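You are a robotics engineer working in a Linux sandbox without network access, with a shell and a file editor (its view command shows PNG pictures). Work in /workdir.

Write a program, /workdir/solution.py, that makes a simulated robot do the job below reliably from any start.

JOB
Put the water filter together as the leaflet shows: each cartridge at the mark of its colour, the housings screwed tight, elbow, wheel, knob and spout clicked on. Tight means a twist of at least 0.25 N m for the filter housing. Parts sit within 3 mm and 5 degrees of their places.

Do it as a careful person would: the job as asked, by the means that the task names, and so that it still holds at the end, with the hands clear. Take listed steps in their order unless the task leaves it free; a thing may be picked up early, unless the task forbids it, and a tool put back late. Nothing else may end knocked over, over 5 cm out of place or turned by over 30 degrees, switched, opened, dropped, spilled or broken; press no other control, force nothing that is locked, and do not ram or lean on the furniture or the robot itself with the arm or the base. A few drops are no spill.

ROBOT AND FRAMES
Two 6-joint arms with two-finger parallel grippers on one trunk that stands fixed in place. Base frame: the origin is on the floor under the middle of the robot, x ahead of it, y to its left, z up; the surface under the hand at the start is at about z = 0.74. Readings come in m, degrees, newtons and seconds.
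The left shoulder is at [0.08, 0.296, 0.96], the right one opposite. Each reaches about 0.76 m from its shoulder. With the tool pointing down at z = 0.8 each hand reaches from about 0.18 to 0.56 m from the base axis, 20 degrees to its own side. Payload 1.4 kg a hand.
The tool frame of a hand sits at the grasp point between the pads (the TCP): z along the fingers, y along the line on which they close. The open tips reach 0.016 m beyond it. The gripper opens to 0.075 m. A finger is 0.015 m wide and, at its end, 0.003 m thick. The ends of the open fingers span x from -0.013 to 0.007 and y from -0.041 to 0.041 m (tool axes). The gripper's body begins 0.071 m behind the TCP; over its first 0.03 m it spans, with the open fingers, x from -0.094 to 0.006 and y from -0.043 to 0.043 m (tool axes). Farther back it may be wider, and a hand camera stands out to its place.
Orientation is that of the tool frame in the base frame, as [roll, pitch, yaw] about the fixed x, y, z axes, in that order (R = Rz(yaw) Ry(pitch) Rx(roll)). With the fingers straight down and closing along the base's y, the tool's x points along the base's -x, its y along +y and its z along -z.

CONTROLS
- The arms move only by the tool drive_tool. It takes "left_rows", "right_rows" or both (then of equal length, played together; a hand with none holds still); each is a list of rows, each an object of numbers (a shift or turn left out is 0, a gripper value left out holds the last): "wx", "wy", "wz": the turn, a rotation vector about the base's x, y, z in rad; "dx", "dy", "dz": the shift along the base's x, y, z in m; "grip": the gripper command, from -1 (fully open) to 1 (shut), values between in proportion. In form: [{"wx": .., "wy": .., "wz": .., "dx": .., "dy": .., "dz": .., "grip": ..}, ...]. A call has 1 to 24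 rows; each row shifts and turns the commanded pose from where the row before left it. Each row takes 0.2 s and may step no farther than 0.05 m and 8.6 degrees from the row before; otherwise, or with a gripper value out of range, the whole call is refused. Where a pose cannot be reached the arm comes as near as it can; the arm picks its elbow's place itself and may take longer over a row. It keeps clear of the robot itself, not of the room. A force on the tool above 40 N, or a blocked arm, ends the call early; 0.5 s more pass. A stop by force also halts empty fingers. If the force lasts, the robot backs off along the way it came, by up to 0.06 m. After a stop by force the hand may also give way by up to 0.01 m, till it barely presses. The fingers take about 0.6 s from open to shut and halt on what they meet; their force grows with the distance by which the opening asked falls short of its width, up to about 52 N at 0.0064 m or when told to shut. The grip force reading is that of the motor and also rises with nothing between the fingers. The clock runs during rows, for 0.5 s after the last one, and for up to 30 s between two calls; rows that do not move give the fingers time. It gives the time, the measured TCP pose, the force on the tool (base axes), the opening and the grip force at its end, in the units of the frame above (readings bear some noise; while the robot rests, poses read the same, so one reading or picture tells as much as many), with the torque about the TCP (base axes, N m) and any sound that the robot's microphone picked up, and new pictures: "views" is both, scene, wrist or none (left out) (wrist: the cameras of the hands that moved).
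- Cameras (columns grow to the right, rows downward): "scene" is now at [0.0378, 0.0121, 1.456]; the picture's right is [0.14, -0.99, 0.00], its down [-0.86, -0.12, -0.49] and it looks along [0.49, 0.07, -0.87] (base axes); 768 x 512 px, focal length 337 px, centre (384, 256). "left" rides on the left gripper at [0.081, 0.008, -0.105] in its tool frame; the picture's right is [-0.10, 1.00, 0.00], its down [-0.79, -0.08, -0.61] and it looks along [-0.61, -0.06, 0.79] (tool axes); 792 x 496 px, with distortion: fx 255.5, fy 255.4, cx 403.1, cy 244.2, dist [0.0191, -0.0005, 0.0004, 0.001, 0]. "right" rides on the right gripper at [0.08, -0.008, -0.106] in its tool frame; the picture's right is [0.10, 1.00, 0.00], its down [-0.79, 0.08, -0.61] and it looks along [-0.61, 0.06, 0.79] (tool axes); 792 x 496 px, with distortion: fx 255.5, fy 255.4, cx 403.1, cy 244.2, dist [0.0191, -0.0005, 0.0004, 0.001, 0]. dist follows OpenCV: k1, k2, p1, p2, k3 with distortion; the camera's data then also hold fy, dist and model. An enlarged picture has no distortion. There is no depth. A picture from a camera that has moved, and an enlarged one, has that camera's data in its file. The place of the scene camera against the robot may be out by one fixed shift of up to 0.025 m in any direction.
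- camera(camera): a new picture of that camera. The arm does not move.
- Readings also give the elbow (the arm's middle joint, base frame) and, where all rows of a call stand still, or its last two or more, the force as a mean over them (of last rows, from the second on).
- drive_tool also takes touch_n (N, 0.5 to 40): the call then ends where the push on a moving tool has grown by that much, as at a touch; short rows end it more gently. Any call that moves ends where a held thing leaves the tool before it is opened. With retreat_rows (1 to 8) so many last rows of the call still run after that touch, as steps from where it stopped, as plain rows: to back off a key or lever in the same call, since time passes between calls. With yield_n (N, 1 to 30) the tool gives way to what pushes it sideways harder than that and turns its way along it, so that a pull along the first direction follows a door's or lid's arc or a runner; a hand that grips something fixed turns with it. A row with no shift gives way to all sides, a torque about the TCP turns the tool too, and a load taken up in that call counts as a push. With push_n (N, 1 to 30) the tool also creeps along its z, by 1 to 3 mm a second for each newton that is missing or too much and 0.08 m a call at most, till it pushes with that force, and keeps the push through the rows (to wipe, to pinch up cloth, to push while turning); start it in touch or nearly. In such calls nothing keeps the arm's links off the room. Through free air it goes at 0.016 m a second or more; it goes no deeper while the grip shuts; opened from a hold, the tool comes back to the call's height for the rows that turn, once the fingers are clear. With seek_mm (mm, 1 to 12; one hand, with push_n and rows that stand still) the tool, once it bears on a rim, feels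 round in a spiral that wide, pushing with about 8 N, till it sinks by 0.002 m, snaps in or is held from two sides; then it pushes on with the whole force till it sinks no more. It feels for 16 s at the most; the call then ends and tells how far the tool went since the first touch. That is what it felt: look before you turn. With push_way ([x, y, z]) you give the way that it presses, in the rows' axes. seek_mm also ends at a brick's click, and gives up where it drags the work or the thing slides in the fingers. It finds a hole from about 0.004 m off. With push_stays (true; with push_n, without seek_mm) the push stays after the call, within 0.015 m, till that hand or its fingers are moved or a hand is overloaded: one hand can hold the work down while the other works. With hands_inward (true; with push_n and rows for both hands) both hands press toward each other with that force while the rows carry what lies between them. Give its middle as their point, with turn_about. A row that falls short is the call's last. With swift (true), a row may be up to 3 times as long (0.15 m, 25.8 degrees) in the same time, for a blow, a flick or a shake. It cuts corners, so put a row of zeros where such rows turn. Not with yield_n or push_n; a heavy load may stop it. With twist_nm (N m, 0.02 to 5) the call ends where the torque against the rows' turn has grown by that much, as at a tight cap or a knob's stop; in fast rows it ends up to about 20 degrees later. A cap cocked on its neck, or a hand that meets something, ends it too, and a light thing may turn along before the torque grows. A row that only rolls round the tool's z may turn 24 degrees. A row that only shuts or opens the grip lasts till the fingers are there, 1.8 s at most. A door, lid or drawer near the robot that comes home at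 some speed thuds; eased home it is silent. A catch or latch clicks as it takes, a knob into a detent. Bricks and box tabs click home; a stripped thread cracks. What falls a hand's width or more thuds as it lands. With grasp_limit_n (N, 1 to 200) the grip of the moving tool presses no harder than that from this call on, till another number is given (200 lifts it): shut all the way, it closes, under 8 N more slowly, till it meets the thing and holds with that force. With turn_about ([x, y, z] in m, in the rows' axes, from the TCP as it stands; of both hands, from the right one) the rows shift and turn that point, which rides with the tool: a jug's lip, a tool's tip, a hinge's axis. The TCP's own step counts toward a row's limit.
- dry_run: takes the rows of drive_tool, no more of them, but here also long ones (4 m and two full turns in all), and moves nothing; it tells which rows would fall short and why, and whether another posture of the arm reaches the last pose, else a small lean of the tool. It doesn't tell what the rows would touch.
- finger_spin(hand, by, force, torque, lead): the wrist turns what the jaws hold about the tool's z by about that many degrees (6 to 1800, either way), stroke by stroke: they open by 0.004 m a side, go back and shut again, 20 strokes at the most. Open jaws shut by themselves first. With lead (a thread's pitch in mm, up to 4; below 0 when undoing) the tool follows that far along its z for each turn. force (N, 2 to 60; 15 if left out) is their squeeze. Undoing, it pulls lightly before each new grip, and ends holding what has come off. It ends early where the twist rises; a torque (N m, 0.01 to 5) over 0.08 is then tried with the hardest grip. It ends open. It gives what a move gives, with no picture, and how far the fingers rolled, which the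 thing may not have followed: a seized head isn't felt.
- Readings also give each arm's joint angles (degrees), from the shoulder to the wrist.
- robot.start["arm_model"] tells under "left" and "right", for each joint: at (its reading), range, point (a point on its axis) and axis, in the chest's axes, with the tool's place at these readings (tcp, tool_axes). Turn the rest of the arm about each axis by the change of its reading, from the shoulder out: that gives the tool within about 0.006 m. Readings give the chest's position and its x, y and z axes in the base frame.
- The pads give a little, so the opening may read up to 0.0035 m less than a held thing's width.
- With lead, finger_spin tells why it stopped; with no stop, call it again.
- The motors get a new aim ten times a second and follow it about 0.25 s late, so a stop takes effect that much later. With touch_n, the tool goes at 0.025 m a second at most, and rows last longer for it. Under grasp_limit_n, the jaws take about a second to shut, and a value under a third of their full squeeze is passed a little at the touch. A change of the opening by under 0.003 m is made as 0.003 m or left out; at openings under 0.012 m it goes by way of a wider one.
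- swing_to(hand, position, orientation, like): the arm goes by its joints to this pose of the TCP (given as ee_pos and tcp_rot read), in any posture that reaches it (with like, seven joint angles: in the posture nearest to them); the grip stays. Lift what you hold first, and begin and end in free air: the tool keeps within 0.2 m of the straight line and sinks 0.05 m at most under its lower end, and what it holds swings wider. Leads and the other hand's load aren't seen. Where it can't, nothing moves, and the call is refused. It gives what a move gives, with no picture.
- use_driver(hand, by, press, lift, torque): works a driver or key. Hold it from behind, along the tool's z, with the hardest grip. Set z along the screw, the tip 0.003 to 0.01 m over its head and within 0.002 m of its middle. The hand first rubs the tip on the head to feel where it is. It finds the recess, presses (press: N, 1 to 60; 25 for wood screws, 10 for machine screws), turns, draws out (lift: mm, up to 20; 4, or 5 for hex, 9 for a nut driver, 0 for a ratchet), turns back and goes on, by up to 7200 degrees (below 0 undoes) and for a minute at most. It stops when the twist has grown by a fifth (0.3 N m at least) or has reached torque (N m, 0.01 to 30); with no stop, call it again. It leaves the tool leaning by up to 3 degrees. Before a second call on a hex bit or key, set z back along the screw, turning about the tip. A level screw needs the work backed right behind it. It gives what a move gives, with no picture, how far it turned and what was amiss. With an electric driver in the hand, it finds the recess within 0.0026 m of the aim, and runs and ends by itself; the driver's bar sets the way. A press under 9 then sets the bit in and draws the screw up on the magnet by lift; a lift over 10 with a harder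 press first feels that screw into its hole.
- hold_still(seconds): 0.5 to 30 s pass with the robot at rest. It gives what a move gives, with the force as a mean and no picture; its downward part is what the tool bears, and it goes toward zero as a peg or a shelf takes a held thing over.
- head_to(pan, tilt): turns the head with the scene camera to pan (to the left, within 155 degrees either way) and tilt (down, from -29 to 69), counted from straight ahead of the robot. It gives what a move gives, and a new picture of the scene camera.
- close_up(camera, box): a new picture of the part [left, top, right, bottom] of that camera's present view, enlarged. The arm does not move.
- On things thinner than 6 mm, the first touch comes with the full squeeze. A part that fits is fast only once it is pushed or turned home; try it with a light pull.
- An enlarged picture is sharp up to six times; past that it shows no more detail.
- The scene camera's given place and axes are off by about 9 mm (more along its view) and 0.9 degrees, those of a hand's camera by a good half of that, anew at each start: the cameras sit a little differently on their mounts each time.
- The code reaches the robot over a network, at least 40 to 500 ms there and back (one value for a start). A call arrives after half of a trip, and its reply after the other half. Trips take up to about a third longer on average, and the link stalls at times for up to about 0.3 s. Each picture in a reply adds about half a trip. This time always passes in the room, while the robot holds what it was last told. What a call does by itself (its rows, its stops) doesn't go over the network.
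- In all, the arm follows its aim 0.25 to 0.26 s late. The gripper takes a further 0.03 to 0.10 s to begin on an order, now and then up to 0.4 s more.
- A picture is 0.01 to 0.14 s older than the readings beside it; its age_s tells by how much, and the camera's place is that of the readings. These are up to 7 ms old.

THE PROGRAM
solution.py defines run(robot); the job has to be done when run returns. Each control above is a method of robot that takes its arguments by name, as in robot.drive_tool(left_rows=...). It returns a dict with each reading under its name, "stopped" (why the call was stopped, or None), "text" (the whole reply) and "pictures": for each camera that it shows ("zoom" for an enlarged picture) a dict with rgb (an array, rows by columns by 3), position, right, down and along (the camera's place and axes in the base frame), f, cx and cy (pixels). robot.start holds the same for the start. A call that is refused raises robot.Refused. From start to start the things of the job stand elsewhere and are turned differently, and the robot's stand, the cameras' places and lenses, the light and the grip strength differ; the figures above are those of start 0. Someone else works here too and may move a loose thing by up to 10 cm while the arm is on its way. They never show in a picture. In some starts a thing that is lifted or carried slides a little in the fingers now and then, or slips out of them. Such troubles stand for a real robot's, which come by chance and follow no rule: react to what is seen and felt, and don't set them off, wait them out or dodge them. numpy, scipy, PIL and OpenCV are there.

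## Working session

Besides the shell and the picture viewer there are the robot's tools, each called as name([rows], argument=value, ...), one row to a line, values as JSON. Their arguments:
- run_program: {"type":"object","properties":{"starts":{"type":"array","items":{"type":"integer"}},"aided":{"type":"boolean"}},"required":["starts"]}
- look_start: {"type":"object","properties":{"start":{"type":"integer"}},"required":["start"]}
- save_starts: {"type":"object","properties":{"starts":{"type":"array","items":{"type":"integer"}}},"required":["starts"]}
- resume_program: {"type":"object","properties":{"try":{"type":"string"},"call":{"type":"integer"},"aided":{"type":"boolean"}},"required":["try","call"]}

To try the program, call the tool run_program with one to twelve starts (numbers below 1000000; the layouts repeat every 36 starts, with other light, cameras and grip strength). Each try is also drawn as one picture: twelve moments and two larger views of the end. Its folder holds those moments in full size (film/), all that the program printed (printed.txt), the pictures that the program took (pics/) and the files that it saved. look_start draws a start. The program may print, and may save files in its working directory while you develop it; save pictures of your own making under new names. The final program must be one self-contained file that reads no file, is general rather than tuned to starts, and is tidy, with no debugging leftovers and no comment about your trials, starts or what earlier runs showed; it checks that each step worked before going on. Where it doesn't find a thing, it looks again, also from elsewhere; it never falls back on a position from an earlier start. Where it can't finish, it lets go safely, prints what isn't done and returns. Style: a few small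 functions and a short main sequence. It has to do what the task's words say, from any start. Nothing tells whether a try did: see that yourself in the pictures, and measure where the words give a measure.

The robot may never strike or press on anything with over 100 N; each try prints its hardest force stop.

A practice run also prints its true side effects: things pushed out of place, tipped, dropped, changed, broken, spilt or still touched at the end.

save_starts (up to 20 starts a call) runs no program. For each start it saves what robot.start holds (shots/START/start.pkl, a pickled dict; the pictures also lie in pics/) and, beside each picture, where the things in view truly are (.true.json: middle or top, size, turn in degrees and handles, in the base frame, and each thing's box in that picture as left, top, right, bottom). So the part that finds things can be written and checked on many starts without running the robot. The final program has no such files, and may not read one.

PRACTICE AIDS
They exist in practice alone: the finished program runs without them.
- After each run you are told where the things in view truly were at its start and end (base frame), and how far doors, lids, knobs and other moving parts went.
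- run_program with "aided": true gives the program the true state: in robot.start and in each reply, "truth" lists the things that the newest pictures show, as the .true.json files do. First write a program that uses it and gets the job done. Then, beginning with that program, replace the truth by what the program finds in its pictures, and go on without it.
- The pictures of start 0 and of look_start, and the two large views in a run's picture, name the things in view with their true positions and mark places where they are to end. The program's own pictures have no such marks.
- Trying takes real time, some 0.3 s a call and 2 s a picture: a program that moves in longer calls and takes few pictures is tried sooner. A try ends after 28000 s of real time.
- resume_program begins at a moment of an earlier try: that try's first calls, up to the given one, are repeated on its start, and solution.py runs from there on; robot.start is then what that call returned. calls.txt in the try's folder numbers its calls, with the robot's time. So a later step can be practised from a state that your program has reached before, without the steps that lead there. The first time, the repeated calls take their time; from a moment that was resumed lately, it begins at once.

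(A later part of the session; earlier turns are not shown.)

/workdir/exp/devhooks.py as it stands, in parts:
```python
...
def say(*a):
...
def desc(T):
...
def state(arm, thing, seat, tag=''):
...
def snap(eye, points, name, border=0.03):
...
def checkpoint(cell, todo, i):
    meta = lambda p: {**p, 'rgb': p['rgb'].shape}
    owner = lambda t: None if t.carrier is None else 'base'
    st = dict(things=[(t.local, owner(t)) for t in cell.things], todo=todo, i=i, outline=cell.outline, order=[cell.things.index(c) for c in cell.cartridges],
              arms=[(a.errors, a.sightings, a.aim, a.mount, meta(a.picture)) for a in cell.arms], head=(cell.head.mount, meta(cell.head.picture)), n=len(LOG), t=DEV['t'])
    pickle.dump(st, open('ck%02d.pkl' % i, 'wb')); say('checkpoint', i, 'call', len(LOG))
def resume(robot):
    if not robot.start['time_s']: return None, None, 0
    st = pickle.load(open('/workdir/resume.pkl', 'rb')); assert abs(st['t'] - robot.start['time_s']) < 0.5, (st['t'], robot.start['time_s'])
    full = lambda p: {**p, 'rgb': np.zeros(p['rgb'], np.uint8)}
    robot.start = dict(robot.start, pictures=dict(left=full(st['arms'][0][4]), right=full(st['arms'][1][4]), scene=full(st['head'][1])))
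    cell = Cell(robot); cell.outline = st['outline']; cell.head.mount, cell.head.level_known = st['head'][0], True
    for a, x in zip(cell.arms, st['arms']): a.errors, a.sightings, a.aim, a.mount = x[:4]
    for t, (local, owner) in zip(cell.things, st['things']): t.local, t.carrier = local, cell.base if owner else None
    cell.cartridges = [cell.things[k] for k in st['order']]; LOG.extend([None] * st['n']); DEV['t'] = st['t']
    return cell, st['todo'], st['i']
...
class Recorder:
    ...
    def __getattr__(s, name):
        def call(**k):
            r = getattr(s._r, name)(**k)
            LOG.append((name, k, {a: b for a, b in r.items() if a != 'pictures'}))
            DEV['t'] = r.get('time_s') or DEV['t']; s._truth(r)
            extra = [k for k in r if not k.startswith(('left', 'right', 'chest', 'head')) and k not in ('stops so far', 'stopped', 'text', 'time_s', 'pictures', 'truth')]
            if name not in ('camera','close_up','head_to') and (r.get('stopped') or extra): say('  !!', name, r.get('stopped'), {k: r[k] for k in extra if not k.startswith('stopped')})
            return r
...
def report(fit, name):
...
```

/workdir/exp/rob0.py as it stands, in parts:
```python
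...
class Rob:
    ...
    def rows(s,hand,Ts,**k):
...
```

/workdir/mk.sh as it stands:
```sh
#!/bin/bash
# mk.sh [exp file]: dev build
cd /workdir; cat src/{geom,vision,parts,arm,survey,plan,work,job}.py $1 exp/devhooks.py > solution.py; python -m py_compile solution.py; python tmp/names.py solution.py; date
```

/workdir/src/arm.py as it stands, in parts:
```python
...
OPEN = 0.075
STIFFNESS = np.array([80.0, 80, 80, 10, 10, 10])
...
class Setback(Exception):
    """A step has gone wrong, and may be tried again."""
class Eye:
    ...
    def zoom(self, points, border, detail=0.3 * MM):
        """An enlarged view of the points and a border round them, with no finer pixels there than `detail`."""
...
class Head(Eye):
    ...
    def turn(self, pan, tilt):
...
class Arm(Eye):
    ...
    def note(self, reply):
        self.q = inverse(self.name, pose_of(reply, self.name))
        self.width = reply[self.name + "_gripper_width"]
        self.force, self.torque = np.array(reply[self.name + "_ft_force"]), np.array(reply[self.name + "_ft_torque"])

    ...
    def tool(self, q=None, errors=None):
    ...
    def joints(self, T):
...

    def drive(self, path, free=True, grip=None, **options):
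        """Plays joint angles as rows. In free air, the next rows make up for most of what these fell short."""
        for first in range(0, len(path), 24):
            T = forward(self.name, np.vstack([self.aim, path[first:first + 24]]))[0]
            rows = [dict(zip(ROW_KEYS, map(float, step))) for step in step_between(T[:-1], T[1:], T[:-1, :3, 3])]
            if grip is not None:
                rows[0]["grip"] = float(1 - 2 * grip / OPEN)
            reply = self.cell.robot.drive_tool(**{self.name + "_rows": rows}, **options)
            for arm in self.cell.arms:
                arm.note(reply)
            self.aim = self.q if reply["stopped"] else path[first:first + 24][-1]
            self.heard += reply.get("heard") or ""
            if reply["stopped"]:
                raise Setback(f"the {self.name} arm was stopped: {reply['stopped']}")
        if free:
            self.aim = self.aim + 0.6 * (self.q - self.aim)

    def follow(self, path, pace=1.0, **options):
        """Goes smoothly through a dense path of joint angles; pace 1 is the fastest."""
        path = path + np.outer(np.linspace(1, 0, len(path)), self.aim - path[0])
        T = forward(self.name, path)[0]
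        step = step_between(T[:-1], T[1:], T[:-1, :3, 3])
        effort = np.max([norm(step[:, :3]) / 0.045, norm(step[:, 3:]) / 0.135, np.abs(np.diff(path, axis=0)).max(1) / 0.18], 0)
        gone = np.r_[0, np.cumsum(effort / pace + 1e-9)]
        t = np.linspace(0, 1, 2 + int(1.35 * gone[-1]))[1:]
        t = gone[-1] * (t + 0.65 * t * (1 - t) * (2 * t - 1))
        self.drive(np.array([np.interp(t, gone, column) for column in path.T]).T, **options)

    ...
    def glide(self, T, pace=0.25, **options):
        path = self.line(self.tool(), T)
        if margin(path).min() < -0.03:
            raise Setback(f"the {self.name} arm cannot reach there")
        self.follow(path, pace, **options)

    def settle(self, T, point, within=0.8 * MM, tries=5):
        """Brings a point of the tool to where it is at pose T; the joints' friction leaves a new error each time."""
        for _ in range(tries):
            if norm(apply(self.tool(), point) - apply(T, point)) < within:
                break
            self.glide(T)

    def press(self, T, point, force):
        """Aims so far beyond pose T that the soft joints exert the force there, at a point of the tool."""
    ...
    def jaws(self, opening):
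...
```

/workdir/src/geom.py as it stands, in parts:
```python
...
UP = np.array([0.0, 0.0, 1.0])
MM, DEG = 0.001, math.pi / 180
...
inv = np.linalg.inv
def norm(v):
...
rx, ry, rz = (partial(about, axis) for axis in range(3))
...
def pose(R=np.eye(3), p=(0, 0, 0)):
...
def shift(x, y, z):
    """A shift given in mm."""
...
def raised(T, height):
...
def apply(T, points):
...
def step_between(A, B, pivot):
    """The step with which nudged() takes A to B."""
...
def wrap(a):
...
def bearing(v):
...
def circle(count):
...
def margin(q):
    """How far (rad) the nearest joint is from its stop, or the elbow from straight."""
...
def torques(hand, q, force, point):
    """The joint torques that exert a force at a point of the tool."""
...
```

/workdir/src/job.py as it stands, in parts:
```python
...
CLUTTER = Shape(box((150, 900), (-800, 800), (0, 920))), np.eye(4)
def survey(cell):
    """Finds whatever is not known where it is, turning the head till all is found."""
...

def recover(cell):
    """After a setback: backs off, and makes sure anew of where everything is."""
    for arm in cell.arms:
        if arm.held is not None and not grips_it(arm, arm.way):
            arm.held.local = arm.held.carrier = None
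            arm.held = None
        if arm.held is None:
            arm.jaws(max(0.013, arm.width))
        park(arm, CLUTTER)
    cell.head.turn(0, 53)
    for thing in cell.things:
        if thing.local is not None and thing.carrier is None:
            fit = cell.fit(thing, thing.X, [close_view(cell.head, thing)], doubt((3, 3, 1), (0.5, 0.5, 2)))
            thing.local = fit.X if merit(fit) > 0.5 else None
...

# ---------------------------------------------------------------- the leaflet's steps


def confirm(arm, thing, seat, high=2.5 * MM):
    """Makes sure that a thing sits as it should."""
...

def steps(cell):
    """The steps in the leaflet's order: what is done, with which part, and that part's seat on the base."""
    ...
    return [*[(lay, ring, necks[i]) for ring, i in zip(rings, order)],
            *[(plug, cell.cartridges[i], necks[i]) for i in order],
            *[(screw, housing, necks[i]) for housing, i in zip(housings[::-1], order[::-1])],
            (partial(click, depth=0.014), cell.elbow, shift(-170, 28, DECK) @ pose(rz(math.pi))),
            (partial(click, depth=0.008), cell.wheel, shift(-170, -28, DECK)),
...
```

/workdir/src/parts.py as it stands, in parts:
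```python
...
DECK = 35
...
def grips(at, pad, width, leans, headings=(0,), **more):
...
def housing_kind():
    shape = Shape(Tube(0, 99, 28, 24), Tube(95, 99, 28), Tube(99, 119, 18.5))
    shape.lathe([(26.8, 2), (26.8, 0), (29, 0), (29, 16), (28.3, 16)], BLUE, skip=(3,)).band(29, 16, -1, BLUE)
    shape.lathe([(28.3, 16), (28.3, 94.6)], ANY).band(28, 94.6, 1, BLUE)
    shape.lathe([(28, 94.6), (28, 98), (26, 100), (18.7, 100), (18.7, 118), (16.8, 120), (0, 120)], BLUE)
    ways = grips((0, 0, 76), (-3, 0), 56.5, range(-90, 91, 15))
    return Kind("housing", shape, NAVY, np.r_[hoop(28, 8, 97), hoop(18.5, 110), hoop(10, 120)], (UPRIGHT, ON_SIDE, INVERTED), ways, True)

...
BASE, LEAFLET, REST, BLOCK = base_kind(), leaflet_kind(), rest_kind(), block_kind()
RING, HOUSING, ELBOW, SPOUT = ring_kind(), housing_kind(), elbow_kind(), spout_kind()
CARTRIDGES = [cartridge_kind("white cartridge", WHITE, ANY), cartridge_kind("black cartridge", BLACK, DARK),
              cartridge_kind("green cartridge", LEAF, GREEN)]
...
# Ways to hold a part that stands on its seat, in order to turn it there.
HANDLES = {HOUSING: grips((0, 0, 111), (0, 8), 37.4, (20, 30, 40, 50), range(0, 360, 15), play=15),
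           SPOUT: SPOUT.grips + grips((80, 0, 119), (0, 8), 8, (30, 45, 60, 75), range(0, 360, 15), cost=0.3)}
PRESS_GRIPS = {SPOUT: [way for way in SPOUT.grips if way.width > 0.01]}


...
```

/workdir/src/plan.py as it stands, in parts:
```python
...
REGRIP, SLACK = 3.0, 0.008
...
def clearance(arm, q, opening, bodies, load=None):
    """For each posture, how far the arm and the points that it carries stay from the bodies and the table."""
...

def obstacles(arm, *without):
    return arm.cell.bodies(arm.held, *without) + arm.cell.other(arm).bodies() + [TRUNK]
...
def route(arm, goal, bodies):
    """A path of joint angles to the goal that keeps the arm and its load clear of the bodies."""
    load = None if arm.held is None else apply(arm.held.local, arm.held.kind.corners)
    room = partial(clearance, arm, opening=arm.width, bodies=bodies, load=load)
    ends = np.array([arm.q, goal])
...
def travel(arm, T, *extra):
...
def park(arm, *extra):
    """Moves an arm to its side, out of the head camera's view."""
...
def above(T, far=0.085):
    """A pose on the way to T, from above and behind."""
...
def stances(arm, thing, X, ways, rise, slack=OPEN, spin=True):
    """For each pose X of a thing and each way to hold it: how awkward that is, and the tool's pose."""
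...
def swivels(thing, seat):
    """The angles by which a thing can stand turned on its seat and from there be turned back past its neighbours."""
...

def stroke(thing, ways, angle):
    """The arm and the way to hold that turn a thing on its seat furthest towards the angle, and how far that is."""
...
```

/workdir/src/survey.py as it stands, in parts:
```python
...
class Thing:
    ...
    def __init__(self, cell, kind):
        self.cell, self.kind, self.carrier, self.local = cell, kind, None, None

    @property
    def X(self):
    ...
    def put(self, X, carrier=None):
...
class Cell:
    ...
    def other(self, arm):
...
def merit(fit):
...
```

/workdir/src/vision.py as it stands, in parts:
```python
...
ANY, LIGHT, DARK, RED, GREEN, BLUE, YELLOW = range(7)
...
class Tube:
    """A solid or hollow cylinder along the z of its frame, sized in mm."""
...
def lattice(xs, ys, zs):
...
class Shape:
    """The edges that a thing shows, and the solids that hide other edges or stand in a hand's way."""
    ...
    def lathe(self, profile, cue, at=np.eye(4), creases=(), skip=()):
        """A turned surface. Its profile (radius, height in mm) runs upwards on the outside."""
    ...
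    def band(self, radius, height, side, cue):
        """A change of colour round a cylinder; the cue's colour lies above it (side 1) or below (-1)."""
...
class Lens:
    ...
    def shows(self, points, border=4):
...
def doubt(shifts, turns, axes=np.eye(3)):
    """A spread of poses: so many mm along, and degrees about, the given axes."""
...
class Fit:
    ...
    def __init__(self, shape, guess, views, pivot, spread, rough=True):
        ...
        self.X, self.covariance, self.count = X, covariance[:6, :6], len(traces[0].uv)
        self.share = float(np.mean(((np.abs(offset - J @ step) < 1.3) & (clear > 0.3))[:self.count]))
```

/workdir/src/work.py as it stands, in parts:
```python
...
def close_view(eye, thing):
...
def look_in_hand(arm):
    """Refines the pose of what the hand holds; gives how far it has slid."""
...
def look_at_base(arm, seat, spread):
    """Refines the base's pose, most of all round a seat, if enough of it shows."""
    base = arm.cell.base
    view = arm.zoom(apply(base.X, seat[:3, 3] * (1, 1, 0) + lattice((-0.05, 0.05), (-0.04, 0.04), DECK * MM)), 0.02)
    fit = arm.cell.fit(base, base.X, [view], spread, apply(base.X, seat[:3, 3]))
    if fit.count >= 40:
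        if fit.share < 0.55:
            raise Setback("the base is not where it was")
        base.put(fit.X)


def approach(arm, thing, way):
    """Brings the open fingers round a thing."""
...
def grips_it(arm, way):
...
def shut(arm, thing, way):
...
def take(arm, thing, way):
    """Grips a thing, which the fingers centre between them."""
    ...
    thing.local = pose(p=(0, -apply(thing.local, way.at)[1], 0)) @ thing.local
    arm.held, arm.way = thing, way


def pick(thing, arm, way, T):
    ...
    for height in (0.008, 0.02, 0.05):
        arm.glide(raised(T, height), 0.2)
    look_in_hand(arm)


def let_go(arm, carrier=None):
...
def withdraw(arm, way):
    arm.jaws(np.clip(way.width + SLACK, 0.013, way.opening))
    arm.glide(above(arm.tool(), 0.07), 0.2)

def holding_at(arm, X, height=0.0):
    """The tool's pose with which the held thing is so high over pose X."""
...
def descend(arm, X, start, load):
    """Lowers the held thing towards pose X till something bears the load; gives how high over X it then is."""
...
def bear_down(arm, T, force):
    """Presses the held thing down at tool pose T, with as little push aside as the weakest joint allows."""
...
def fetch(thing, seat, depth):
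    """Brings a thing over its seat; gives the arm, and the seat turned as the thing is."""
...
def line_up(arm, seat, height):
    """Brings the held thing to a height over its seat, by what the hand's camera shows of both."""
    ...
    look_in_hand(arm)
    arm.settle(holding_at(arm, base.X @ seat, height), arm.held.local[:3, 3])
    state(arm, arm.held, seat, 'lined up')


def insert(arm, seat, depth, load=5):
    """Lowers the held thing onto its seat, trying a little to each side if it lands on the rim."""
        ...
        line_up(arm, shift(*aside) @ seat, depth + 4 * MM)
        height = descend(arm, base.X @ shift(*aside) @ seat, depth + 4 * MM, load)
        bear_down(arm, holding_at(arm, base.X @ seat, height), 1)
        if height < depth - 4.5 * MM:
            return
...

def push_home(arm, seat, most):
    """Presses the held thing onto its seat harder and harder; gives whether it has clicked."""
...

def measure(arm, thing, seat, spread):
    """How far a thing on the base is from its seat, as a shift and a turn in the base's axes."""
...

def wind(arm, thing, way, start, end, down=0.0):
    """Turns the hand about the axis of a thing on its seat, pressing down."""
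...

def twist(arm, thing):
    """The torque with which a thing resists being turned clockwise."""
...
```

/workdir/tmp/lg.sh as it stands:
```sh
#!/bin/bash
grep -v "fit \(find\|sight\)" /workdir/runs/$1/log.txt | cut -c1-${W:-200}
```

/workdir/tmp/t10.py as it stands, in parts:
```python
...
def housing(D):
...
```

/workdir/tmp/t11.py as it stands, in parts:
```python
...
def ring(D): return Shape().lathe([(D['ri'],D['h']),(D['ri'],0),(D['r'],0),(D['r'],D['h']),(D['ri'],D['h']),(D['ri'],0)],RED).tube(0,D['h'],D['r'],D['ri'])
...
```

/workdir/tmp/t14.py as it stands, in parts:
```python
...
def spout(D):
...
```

View /workdir/tmp/m.jpg

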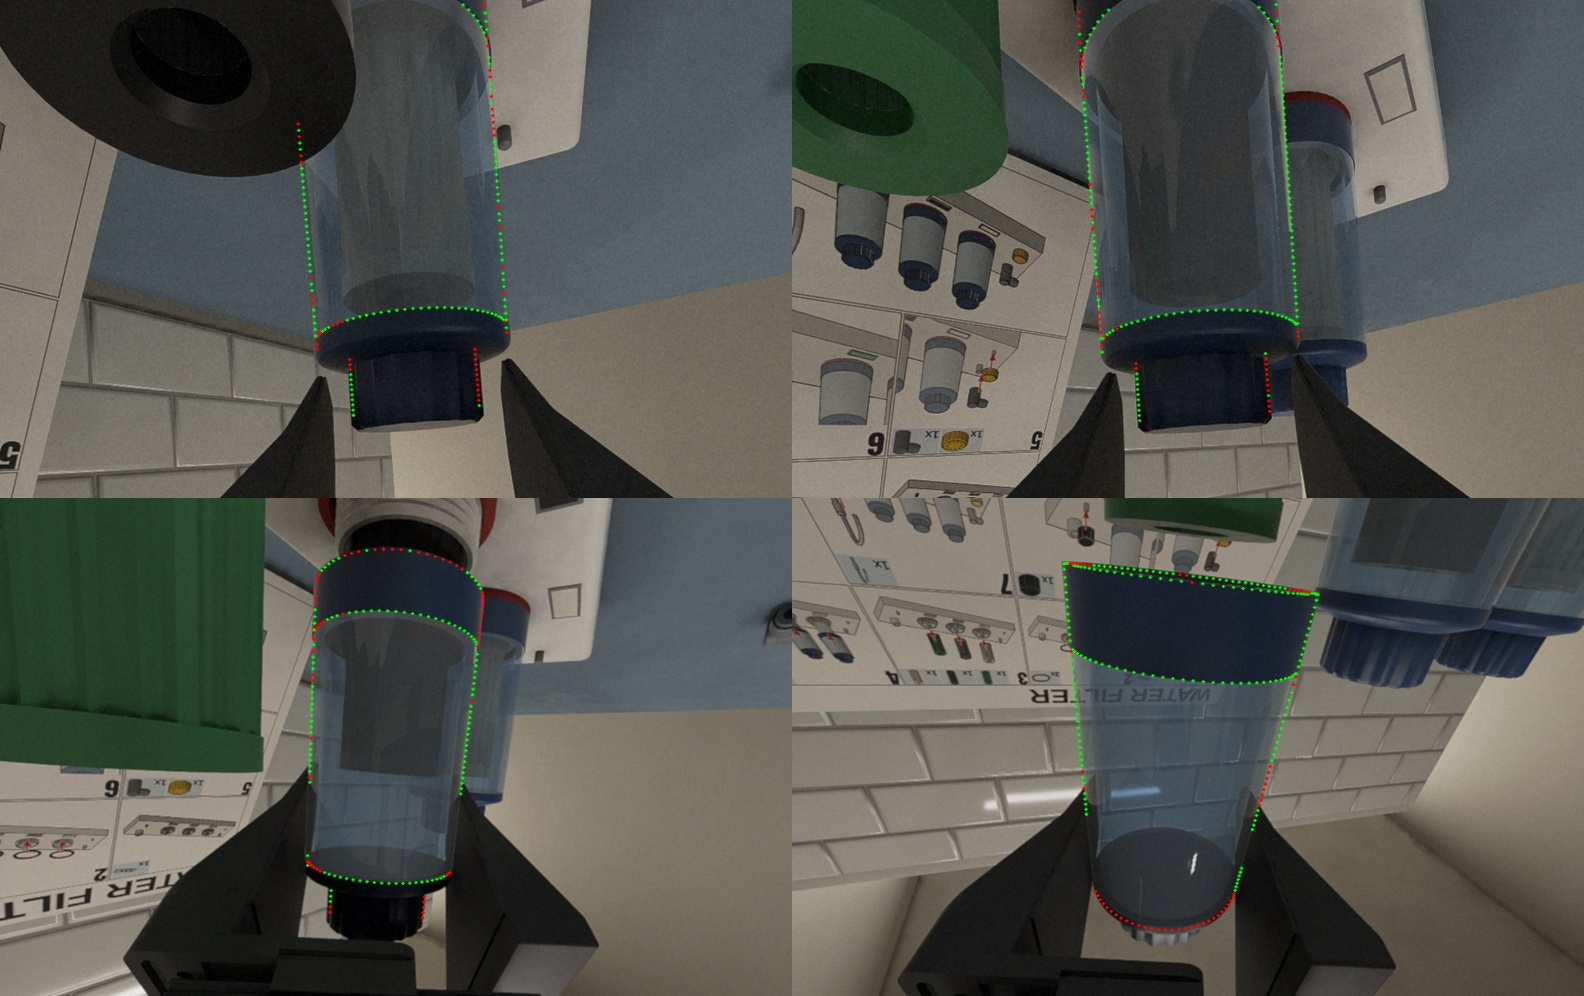

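```bash
cd /workdir && python - <<'E'
def sub(f,a,b,n=1):
    s=open(f).read();assert a in s,(f,a);open(f,'w').write(s.replace(a,b,n))
P='src/parts.py'
sub(P,'''    shape = Shape(Tube(0, 99, 28, 24), Tube(95, 99, 28), Tube(99, 119, 18.5))
    shape.lathe([(26.8, 2), (26.8, 0), (29, 0), (29, 16), (28.3, 16)], BLUE, skip=(3,)).band(29, 16, -1, BLUE)
    shape.lathe([(28.3, 16), (28.3, 94.6)], ANY).band(28, 94.6, 1, BLUE)
    shape.lathe([(28, 94.6), (28, 98), (26, 100), (18.7, 100), (18.7, 118), (16.8, 120), (0, 120)], BLUE)
    ways = grips((0, 0, 76), (-3, 0), 56.5, range(-90, 91, 15))
''','''    shape = Shape(Tube(0, 16, 28.7, 24), Tube(16, 97, 27.7, 24), Tube(94, 98, 27), Tube(98, 118.5, 18.3))
    shape.lathe([(26.8, 2), (26.8, 0), (28.9, 0), (28.9, 15.8)], BLUE).band(28.9, 15.8, -1, BLUE)
    shape.lathe([(28.8, 15.8), (27.7, 94.1)], ANY).band(27.7, 94.1, 1, BLUE)
    shape.lathe([(27.7, 94.1), (27.7, 97.5), (26.2, 99.2), (18.6, 99.2), (18.6, 117.5), (17, 119.3), (0, 119.3)], BLUE)
    ways = [way for lean in range(-90, 91, 15) for way in grips((0, 0, 76), (-3, 0), 56, [lean], cost=max(0, lean - 60) / 25)]
''')
sub(P,"grips((0, 0, 111), (0, 8), 37.4, (20, 30, 40, 50), range(0, 360, 15), play=15)","grips((0, 0, 113.5), (0, 8), 37.4, (20, 30, 40, 50), range(0, 360, 15), play=15)")
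sub(P,'''PRESS_GRIPS = {SPOUT: [way for way in SPOUT.grips if way.width > 0.01]}
''','''# Ways to press a part home, where not all will do; a ring is pushed down by a fingertip on either side of its neck.
PRESSES = {SPOUT: [way for way in SPOUT.grips if way.width > 0.01],
           RING: [way for turn in range(-45, 46, 15)
                  for way in grips((0, 0, 4.5), (0, 16), 51, (0, 15, 30), (turn, turn + 180), cost=abs(turn) / 15, play=0)]}
''')
V='src/vision.py'
sub(V,'''        self.share = float(np.mean(((np.abs(offset - J @ step) < 1.3) & (clear > 0.3))[:self.count]))''',
'''        met = (np.abs(offset - J @ step) < np.hypot(1.3, 0.35 * MM * J[:, 6])) & (clear > 0.3)
        self.share = float(met[:self.count].mean())''')
A='src/arm.py'
sub(A,'''    def drive(self, path, free=True, grip=None, **options):
        """Plays joint angles as rows. In free air, the next rows make up for most of what these fell short."""''',
'''    def drive(self, path, free=True, grip=None, **guard):
        """Plays joint angles as rows, and gives whether the guard stopped them.

        In free air, the next rows make up for most of what these fell short.
        """''')
sub(A,'''rows}, **options)''','''rows}, **guard)''')
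sub(A,'''            if reply["stopped"]:
                raise Setback(f"the {self.name} arm was stopped: {reply['stopped']}")
        if free:
            self.aim = self.aim + 0.6 * (self.q - self.aim)
''','''            if reply["stopped"] and not guard:
                raise Setback(f"the {self.name} arm was stopped: {reply['stopped']}")
            if reply["stopped"]:
                return True
        if free:
            self.aim = self.aim + 0.6 * (self.q - self.aim)
        return False
''')
sub(A,"        self.drive(np.array([np.interp","        return self.drive(np.array([np.interp")
sub(A,"        self.follow(path, pace, **options)\n","        return self.follow(path, pace, **options)\n")
sub(A,"float(1 - 2 * grip / OPEN)","float(1 - 2 * min(grip, OPEN) / OPEN)")
sub(A,"if norm(apply(self.tool(), point) - apply(T, point)) < within:","if norm(apply(self.tool() - T, point) * (1, 1, upright)) < within:")
sub(A,"def settle(self, T, point, within=0.8 * MM, tries=5):","def settle(self, T, point, within=0.8 * MM, tries=5, upright=1.0):")
S='src/survey.py'
sub(S,'''        self.cell, self.kind, self.carrier, self.local = cell, kind, None, None
''','''        self.cell, self.kind = cell, kind
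        self.forget()

    def forget(self):
        self.carrier, self.local, self.fast = None, None, False
''')
sub('src/plan.py','''def stroke(thing''','''def best_hold(thing, ways, spin=True):
    """The arm and the way to hold that get at a thing on its seat most easily."""
    options = []
    for arm in thing.cell.arms:
        cost, T = stances(arm, thing, thing.X[None], ways, 0, spin=spin)
        options += zip(cost[0], [arm] * len(ways), ways, T[0])
    cost, arm, way, T = min(options, key=lambda option: option[0])
    if cost == np.inf:
        raise Setback(f"no hand gets at the {thing.kind.name}")
    thing.put(T @ inv(way.T), thing.carrier)
    return arm, way


def stroke(thing''')
W='src/work.py'
sub(W,'''    """Refines the base's pose, most of all round a seat, if enough of it shows."""
    base = arm.cell.base
    view = arm.zoom(apply(base.X, seat[:3, 3] * (1, 1, 0) + lattice((-0.05, 0.05), (-0.04, 0.04), DECK * MM)), 0.02)
    fit = arm.cell.fit(base, base.X, [view], spread, apply(base.X, seat[:3, 3]))
    if fit.count >= 40:
        if fit.share < 0.55:
            raise Setback("the base is not where it was")
        base.put(fit.X)
''','''    """Refines the base's pose round a seat with the hand's camera, or with the head's if that sees too little."""
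    base = arm.cell.base
    patch = seat[:3, 3] * (1, 1, 0) + lattice((-0.05, 0.05), (-0.04, 0.04), DECK * MM)
    for eye, points, spread in ((arm, patch, spread), (arm.cell.head, BASE.corners, doubt((2, 2, 0.5), (0.2, 0.2, 0.5)))):
        fit = arm.cell.fit(base, base.X, [eye.zoom(apply(base.X, points), 0.02)], spread, apply(base.X, seat[:3, 3]))
        if fit.count >= 60 and fit.share > 0.6:
            return base.put(fit.X)
    if fit.count >= 60:
        raise Setback("the base is not where it was")
''')
sub(W,'''        arm.glide(raised(T, height), 0.2)
    look_in_hand(arm)
''','''        arm.glide(raised(T, height), 0.2)
    if not grips_it(arm, way):
        raise Setback(f"the {thing.kind.name} has slipped from the fingers")
''')
sub(W,"arm.held.local[:3, 3])\n    state","arm.held.local[:3, 3], upright=0.3)\n    state")
sub(W,"def insert(arm, seat, depth, load=5):","def insert(arm, seat, depth):")
sub(W,"depth + 4 * MM, load)","depth + 4 * MM, 2 + 330 * depth)")
sub(W,"if height < depth - 4.5 * MM:","if height < depth / 2:")
s=open(W).read();a=s.index('def push_home');b=s.index('def measure')
s=s[:a]+'''def push_home(arm, seat, forces):
    """Presses the held thing onto its seat harder and harder, till it clicks."""
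    thing, T = arm.held, holding_at(arm, arm.cell.base.X @ seat)
    for force in forces:
        bear_down(arm, T, force)
        state(arm, arm.held, seat, 'press %d' % force)
        listen(arm, thing)
        if thing.fast:
            break
    bear_down(arm, T, 1)
    state(arm, arm.held, seat, 'relaxed')


def listen(arm, thing):
    """Notes whether a thing has last clicked on or popped off."""
    on, off, arm.heard = arm.heard.rfind("snap"), arm.heard.rfind("pop"), ""
    thing.fast = thing.fast if on == off else on > off


'''+s[b:]
a=s.index('def wind');b=s.index('def twist')
s=s[:a]+'''def wind(arm, thing, way, start, end, pace, down=0.0, **options):
    """Turns the hand about the axis of a thing on its seat, pressing down."""
    q = arm.joints(thing.X @ pose(rz(np.linspace(start, end, 16))) @ way.T)
    return arm.follow(q + torques(arm.name, q, -down * UP, way.pad) / STIFFNESS, pace, free=not down, **options)


'''+s[b:]
s=s.replace("    arm.held, arm.way = thing, way\n","    arm.held, arm.way, arm.heard = thing, way, \"\"\n")
s=s.replace("""    arm.jaws(np.clip(way.width + SLACK, 0.013, way.opening))
    arm.glide(above""","""    arm.jaws(np.clip(way.width + SLACK, 0.013, way.opening))
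    arm.glide(above""")
open(W,'w').write(s)

J='src/job.py'
s=open(J).read();a=s.index('def recover');b=s.index('def steps')
s=s[:a]+'''def back_off(arm):
    """Lifts a hand clear of its work, with what it still holds."""
    if arm.held is not None and not grips_it(arm, arm.way):
        arm.held.forget()
        arm.held = None
    if arm.held is not None and arm.held.fast:
        let_go(arm, arm.cell.base)
    if arm.held is None and arm.squeeze > 5:
        arm.jaws(arm.width + 0.012)
    for _ in range(5):
        T = raised(arm.tool(), 0.025)
        if clearance(arm, arm.q[None], arm.width, obstacles(arm), load_of(arm))[0] > 0.025 or margin(arm.joints(T)) < 0:
            break
        arm.glide(T)


def recover(cell):
    """After a setback: backs off, and makes sure anew of where everything is."""
    for arm in cell.arms:
        back_off(arm)
        park(arm, CLUTTER)
    cell.head.turn(0, 53)
    for thing in cell.things:
        if thing.local is not None and not thing.fast and not isinstance(thing.carrier, Arm) and cell.base.local is not None:
            fit = cell.fit(thing, thing.X, [close_view(cell.head, thing)], doubt((3, 3, 1.5), (0.5, 0.5, 3)))
            if merit(fit) > 0.5:
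                thing.put(fit.X, thing.carrier)
            elif thing.carrier is None or fit.count > 60:
                thing.forget()
    survey(cell)


# ---------------------------------------------------------------- the leaflet's steps


def inspect(arm, ring, seat):
    """Sees how a ring has landed round its neck: flat, on the rim, or hanging from it."""
    base, ring.local = arm.cell.base, raised(seat, 0.008)
    look_at_base(arm, seat, doubt(1.5, 0.4))
    view = close_view(arm, ring)
    guesses = [seat, raised(seat, 0.016), *seat @ pose(rz(circle(6))) @ shift(0, 0, 9) @ pose(rx(14 * DEG))]
    fit = max((arm.cell.fit(ring, base.X @ X, [view], doubt(2, 4)) for X in guesses), key=merit)
    report(fit, 'inspect')
    if fit.share < 0.5:
        raise Setback("the ring is not round its neck")
    ring.put(fit.X, base)
    state(arm, ring, seat, 'inspected')
    ring.fast = (ring.local - seat)[2, 3] < 3 * MM and ring.local[2, 2] > math.cos(4.5 * DEG)


def push_down(ring, seat):
    """Pushes a ring down its neck with two fingertips, one of them on its high side; gives the arm."""
    ring.local = seat @ pose(rz(bearing(ring.local[:3, 2]) + math.pi / 2))
    arm, way = best_hold(ring, PRESSES[RING], spin=False)
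    say('push down', arm.name, desc(ring.X @ way.T))
    park(arm.cell.other(arm))
    travel(arm, raised(ring.X @ way.T, 0.045))
    arm.jaws(way.opening)
    look_at_base(arm, seat, doubt(3, 0.7))
    T = ring.X @ way.T
    arm.settle(raised(T, 0.02), way.pad, upright=0.3)
    snap(arm, ring.middle, 'push', 0.05)
    arm.glide(raised(T, -0.002), 0.1, free=False, touch_n=10)
    say('pushed', (arm.tool() - T)[:3, 3] / MM, arm.force)
    snap(arm, ring.middle, 'pushed', 0.05)
    arm.glide(raised(T, 0.025))
    arm.glide(above(T, 0.09))
    return arm


def lay(ring, seat):
    """Lets a ring drop over its neck from just above it, and pushes it down if it hangs."""
    if ring.carrier is not ring.cell.base:
        arm, over = fetch(ring, raised(seat, 0.02), 0.004)
        line_up(arm, over, 0)
        let_go(arm, ring.cell.base)
        inspect(arm, ring, seat)
    for _ in range(3):
        if not ring.fast:
            inspect(push_down(ring, seat), ring, seat)
    if not ring.fast:
        raise Setback("the ring hangs on its neck")
    ring.local = seat


def stand(housing, seat):
    """Lowers a housing over its cartridge till it rests on the thread."""
    arm, resting = fetch(housing, raised(seat, 0.0125), 0.08)
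    line_up(arm, resting, 0.084)
    if arm.glide(holding_at(arm, arm.cell.base.X @ resting, 0.02), touch_n=15):
        raise Setback("the housing has met something on its way down")
    line_up(arm, resting, 0.01)
    height = descend(arm, arm.cell.base.X @ resting, 0.01, 4)
    bear_down(arm, holding_at(arm, arm.cell.base.X @ resting, height), 1)
    let_go(arm, arm.cell.base)


def turn_down(arm, housing, way, angle, pace):
    """One stroke at a housing's cap; gives whether it has ended tight."""
    def turned():
        return bearing((inv(housing.X) @ arm.tool() @ inv(way.T))[:3, 0])

    shut(arm, housing, way)
    resists = wind(arm, housing, way, 0, angle, pace, 3, twist_nm=0.3)
    say('   turned %.0f' % (turned() / DEG), 'torque %.2f' % twist(arm, housing), resists, step_between(housing.X @ pose(rz(turned())) @ way.T, arm.tool(), apply(arm.tool(), way.pad)) / np.repeat((MM, DEG), 3), arm.force, arm.torque)
    at = turned()
    for _ in range(8 if resists else 0):
        if twist(arm, housing) < TIGHT and at > angle - 8 * DEG:
            wind(arm, housing, way, at, at - 2.5 * DEG, 0.3, 3)
            at -= 2.5 * DEG
            say('   step %.1f %.1f' % (at / DEG, turned() / DEG), 'torque %.2f' % twist(arm, housing), arm.force, arm.torque)
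    tight = twist(arm, housing) >= TIGHT
    arm.press(arm.tool(), way.pad, np.zeros(3))
    arm.jaws(way.opening)
    wind(arm, housing, way, turned(), 0, 1)
    return tight


def screw(housing, seat):
    """Stands a housing on its neck and turns it by its cap, stroke by stroke, till it is tight."""
    if housing.carrier is not housing.cell.base:
        stand(housing, seat)
    housing.local = raised(seat, (housing.local - seat)[2, 3])
    arm, way, angle = stroke(housing, HANDLES[HOUSING], -120 * DEG)
    say('stroke', arm.name, desc(housing.X @ way.T), angle / DEG)
    approach(arm, housing, way)
    for count in range(int(-6 * 360 * DEG / angle)):
        if count % 3 == 0 or housing.fast:
            height = measure(arm, housing, seat, doubt((0.7, 0.7, 2), 1))[2]
        housing.local = raised(seat, max(height, 4 * MM))
        if housing.fast:
            break
        arm.settle(housing.X @ way.T, way.pad, 2 * MM, 2)
        housing.fast = turn_down(arm, housing, way, angle, 1 if height > 6.5 * MM else 0.5)
        height += PITCH * angle / (2 * math.pi)
    withdraw(arm, way)
    housing.fast = housing.fast and height < 6.5 * MM
    if not housing.fast:
        raise Setback("the housing is not screwed down")


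def swivel(spout, seat):
    """Turns the spout, loose in its socket, till it points the right way."""
    for _ in range(6):
        angles, yaw = swivels(spout, seat), bearing((inv(seat) @ spout.local)[:3, 0])
        yaw += 2 * math.pi * np.round((angles[(np.abs(wrap(angles - yaw)) + 0.01 * np.abs(angles)).argmin()] - yaw) / (2 * math.pi))
        spout.local = seat @ pose(rz(yaw))
        if abs(yaw) < 12 * DEG:
            return
        arm, way, angle = stroke(spout, HANDLES[SPOUT], -yaw)
        say('swivel', yaw / DEG, arm.name, desc(spout.X @ way.T), way.at / MM, angle / DEG)
        approach(arm, spout, way)
        shut(arm, spout, way)
        wind(arm, spout, way, 0, angle, 0.5)
        spout.local = spout.local @ pose(rz(angle))
        withdraw(arm, way)
        measure(arm, spout, seat, doubt(1, (2, 2, 6)))
    raise Setback("the spout does not turn")


def take_again(thing, seat):
    """Grips a part that stands loosely on its seat so that it can be pressed, and sets it straight; gives the arm."""
    if thing.kind is SPOUT:
        swivel(thing, seat)
    arm, way = best_hold(thing, PRESSES.get(thing.kind, thing.kind.grips))
    say('press grip', arm.name, desc(thing.X @ way.T))
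    take(arm, thing, way)
    look_at_base(arm, seat, doubt(1.5, 0.4))
    look_in_hand(arm)
    arm.glide(holding_at(arm, arm.cell.base.X @ as_turned(thing, seat)), free=False)
    return arm


def as_turned(thing, seat):
    """A seat, turned as the thing is if that is round."""
    return seat @ pose(rz(thing.kind.round * bearing((inv(thing.cell.base.X @ seat) @ thing.X)[:3, 0])))


def plug(thing, seat, depth):
    """Puts a part on its pin or in its socket and presses it home."""
    base, clicks = thing.cell.base, thing.kind not in CARTRIDGES
    if thing.carrier is not base:
        arm, turned = fetch(thing, seat, depth)
        insert(arm, turned, depth)
        if norm(turned - as_turned(thing, seat)).max() > 0.2 or arm.way not in PRESSES.get(thing.kind, [arm.way]):
            let_go(arm, base)
    if thing.carrier is base:
        arm = take_again(thing, seat)
    seat = as_turned(thing, seat)
    push_home(arm, seat, (10, 14, 17, 20, 23, 26, 29) if clicks else (14,))
    let_go(arm, base)
    listen(arm, thing)
    if clicks and not thing.fast:
        raise Setback(f"the {thing.kind.name} has not clicked")
    thing.local = seat
    off = measure(arm, thing, seat, doubt((1, 1, 3), (1.5, 1.5, 3)))
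    if norm(off[:2]) > 3 * MM or off[2] > 2.5 * MM or norm(off[3:5 if thing.kind.round else 6]) > 4.5 * DEG:
        raise Setback(f"the {thing.kind.name} does not sit right")
    thing.local, thing.fast = seat, True


'''+s[b:]
s=s.replace("(plug, cell.cartridges","(partial(plug, depth=0.024), cell.cartridges").replace("partial(click,","partial(plug,")
s=s.replace("# ---------------------------------------------------------------- the leaflet's steps\n","# ---------------------------------------------------------------- the leaflet's steps\n\nPITCH, TIGHT = 3 * MM, 0.5\n")
open(J,'w').write(s)
sub(A,'''        self.width = reply[self.name + "_gripper_width"]''','''        self.width, self.squeeze = reply[self.name + "_gripper_width"], reply[self.name + "_gripper_force"]''')
sub('src/plan.py','''    load = None if arm.held is None else apply(arm.held.local, arm.held.kind.corners)
    room = partial(clearance, arm, opening=arm.width, bodies=bodies, load=load)''','''    room = partial(clearance, arm, opening=arm.width, bodies=bodies, load=load_of(arm))''')
sub('src/plan.py','''def obstacles(''','''def load_of(arm):
    return None if arm.held is None else apply(arm.held.local, arm.held.kind.corners)


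def obstacles(''')
D='exp/devhooks.py'
sub(D,"[(t.local, owner(t)) for t in cell.things]","[(t.local, owner(t)) for t in cell.things], fast=[t.fast for t in cell.things]")
sub(D,"    cell.cartridges = [cell.things[k]","    for t, f in zip(cell.things, st['fast']): t.fast = f\n    cell.cartridges = [cell.things[k]")
sub(D,"for k in extra if not k.startswith('stopped')})","for k in extra if not k.startswith('stopped')})")
E
./mk.sh exp/full.py
```

```text
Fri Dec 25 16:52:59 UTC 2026
```

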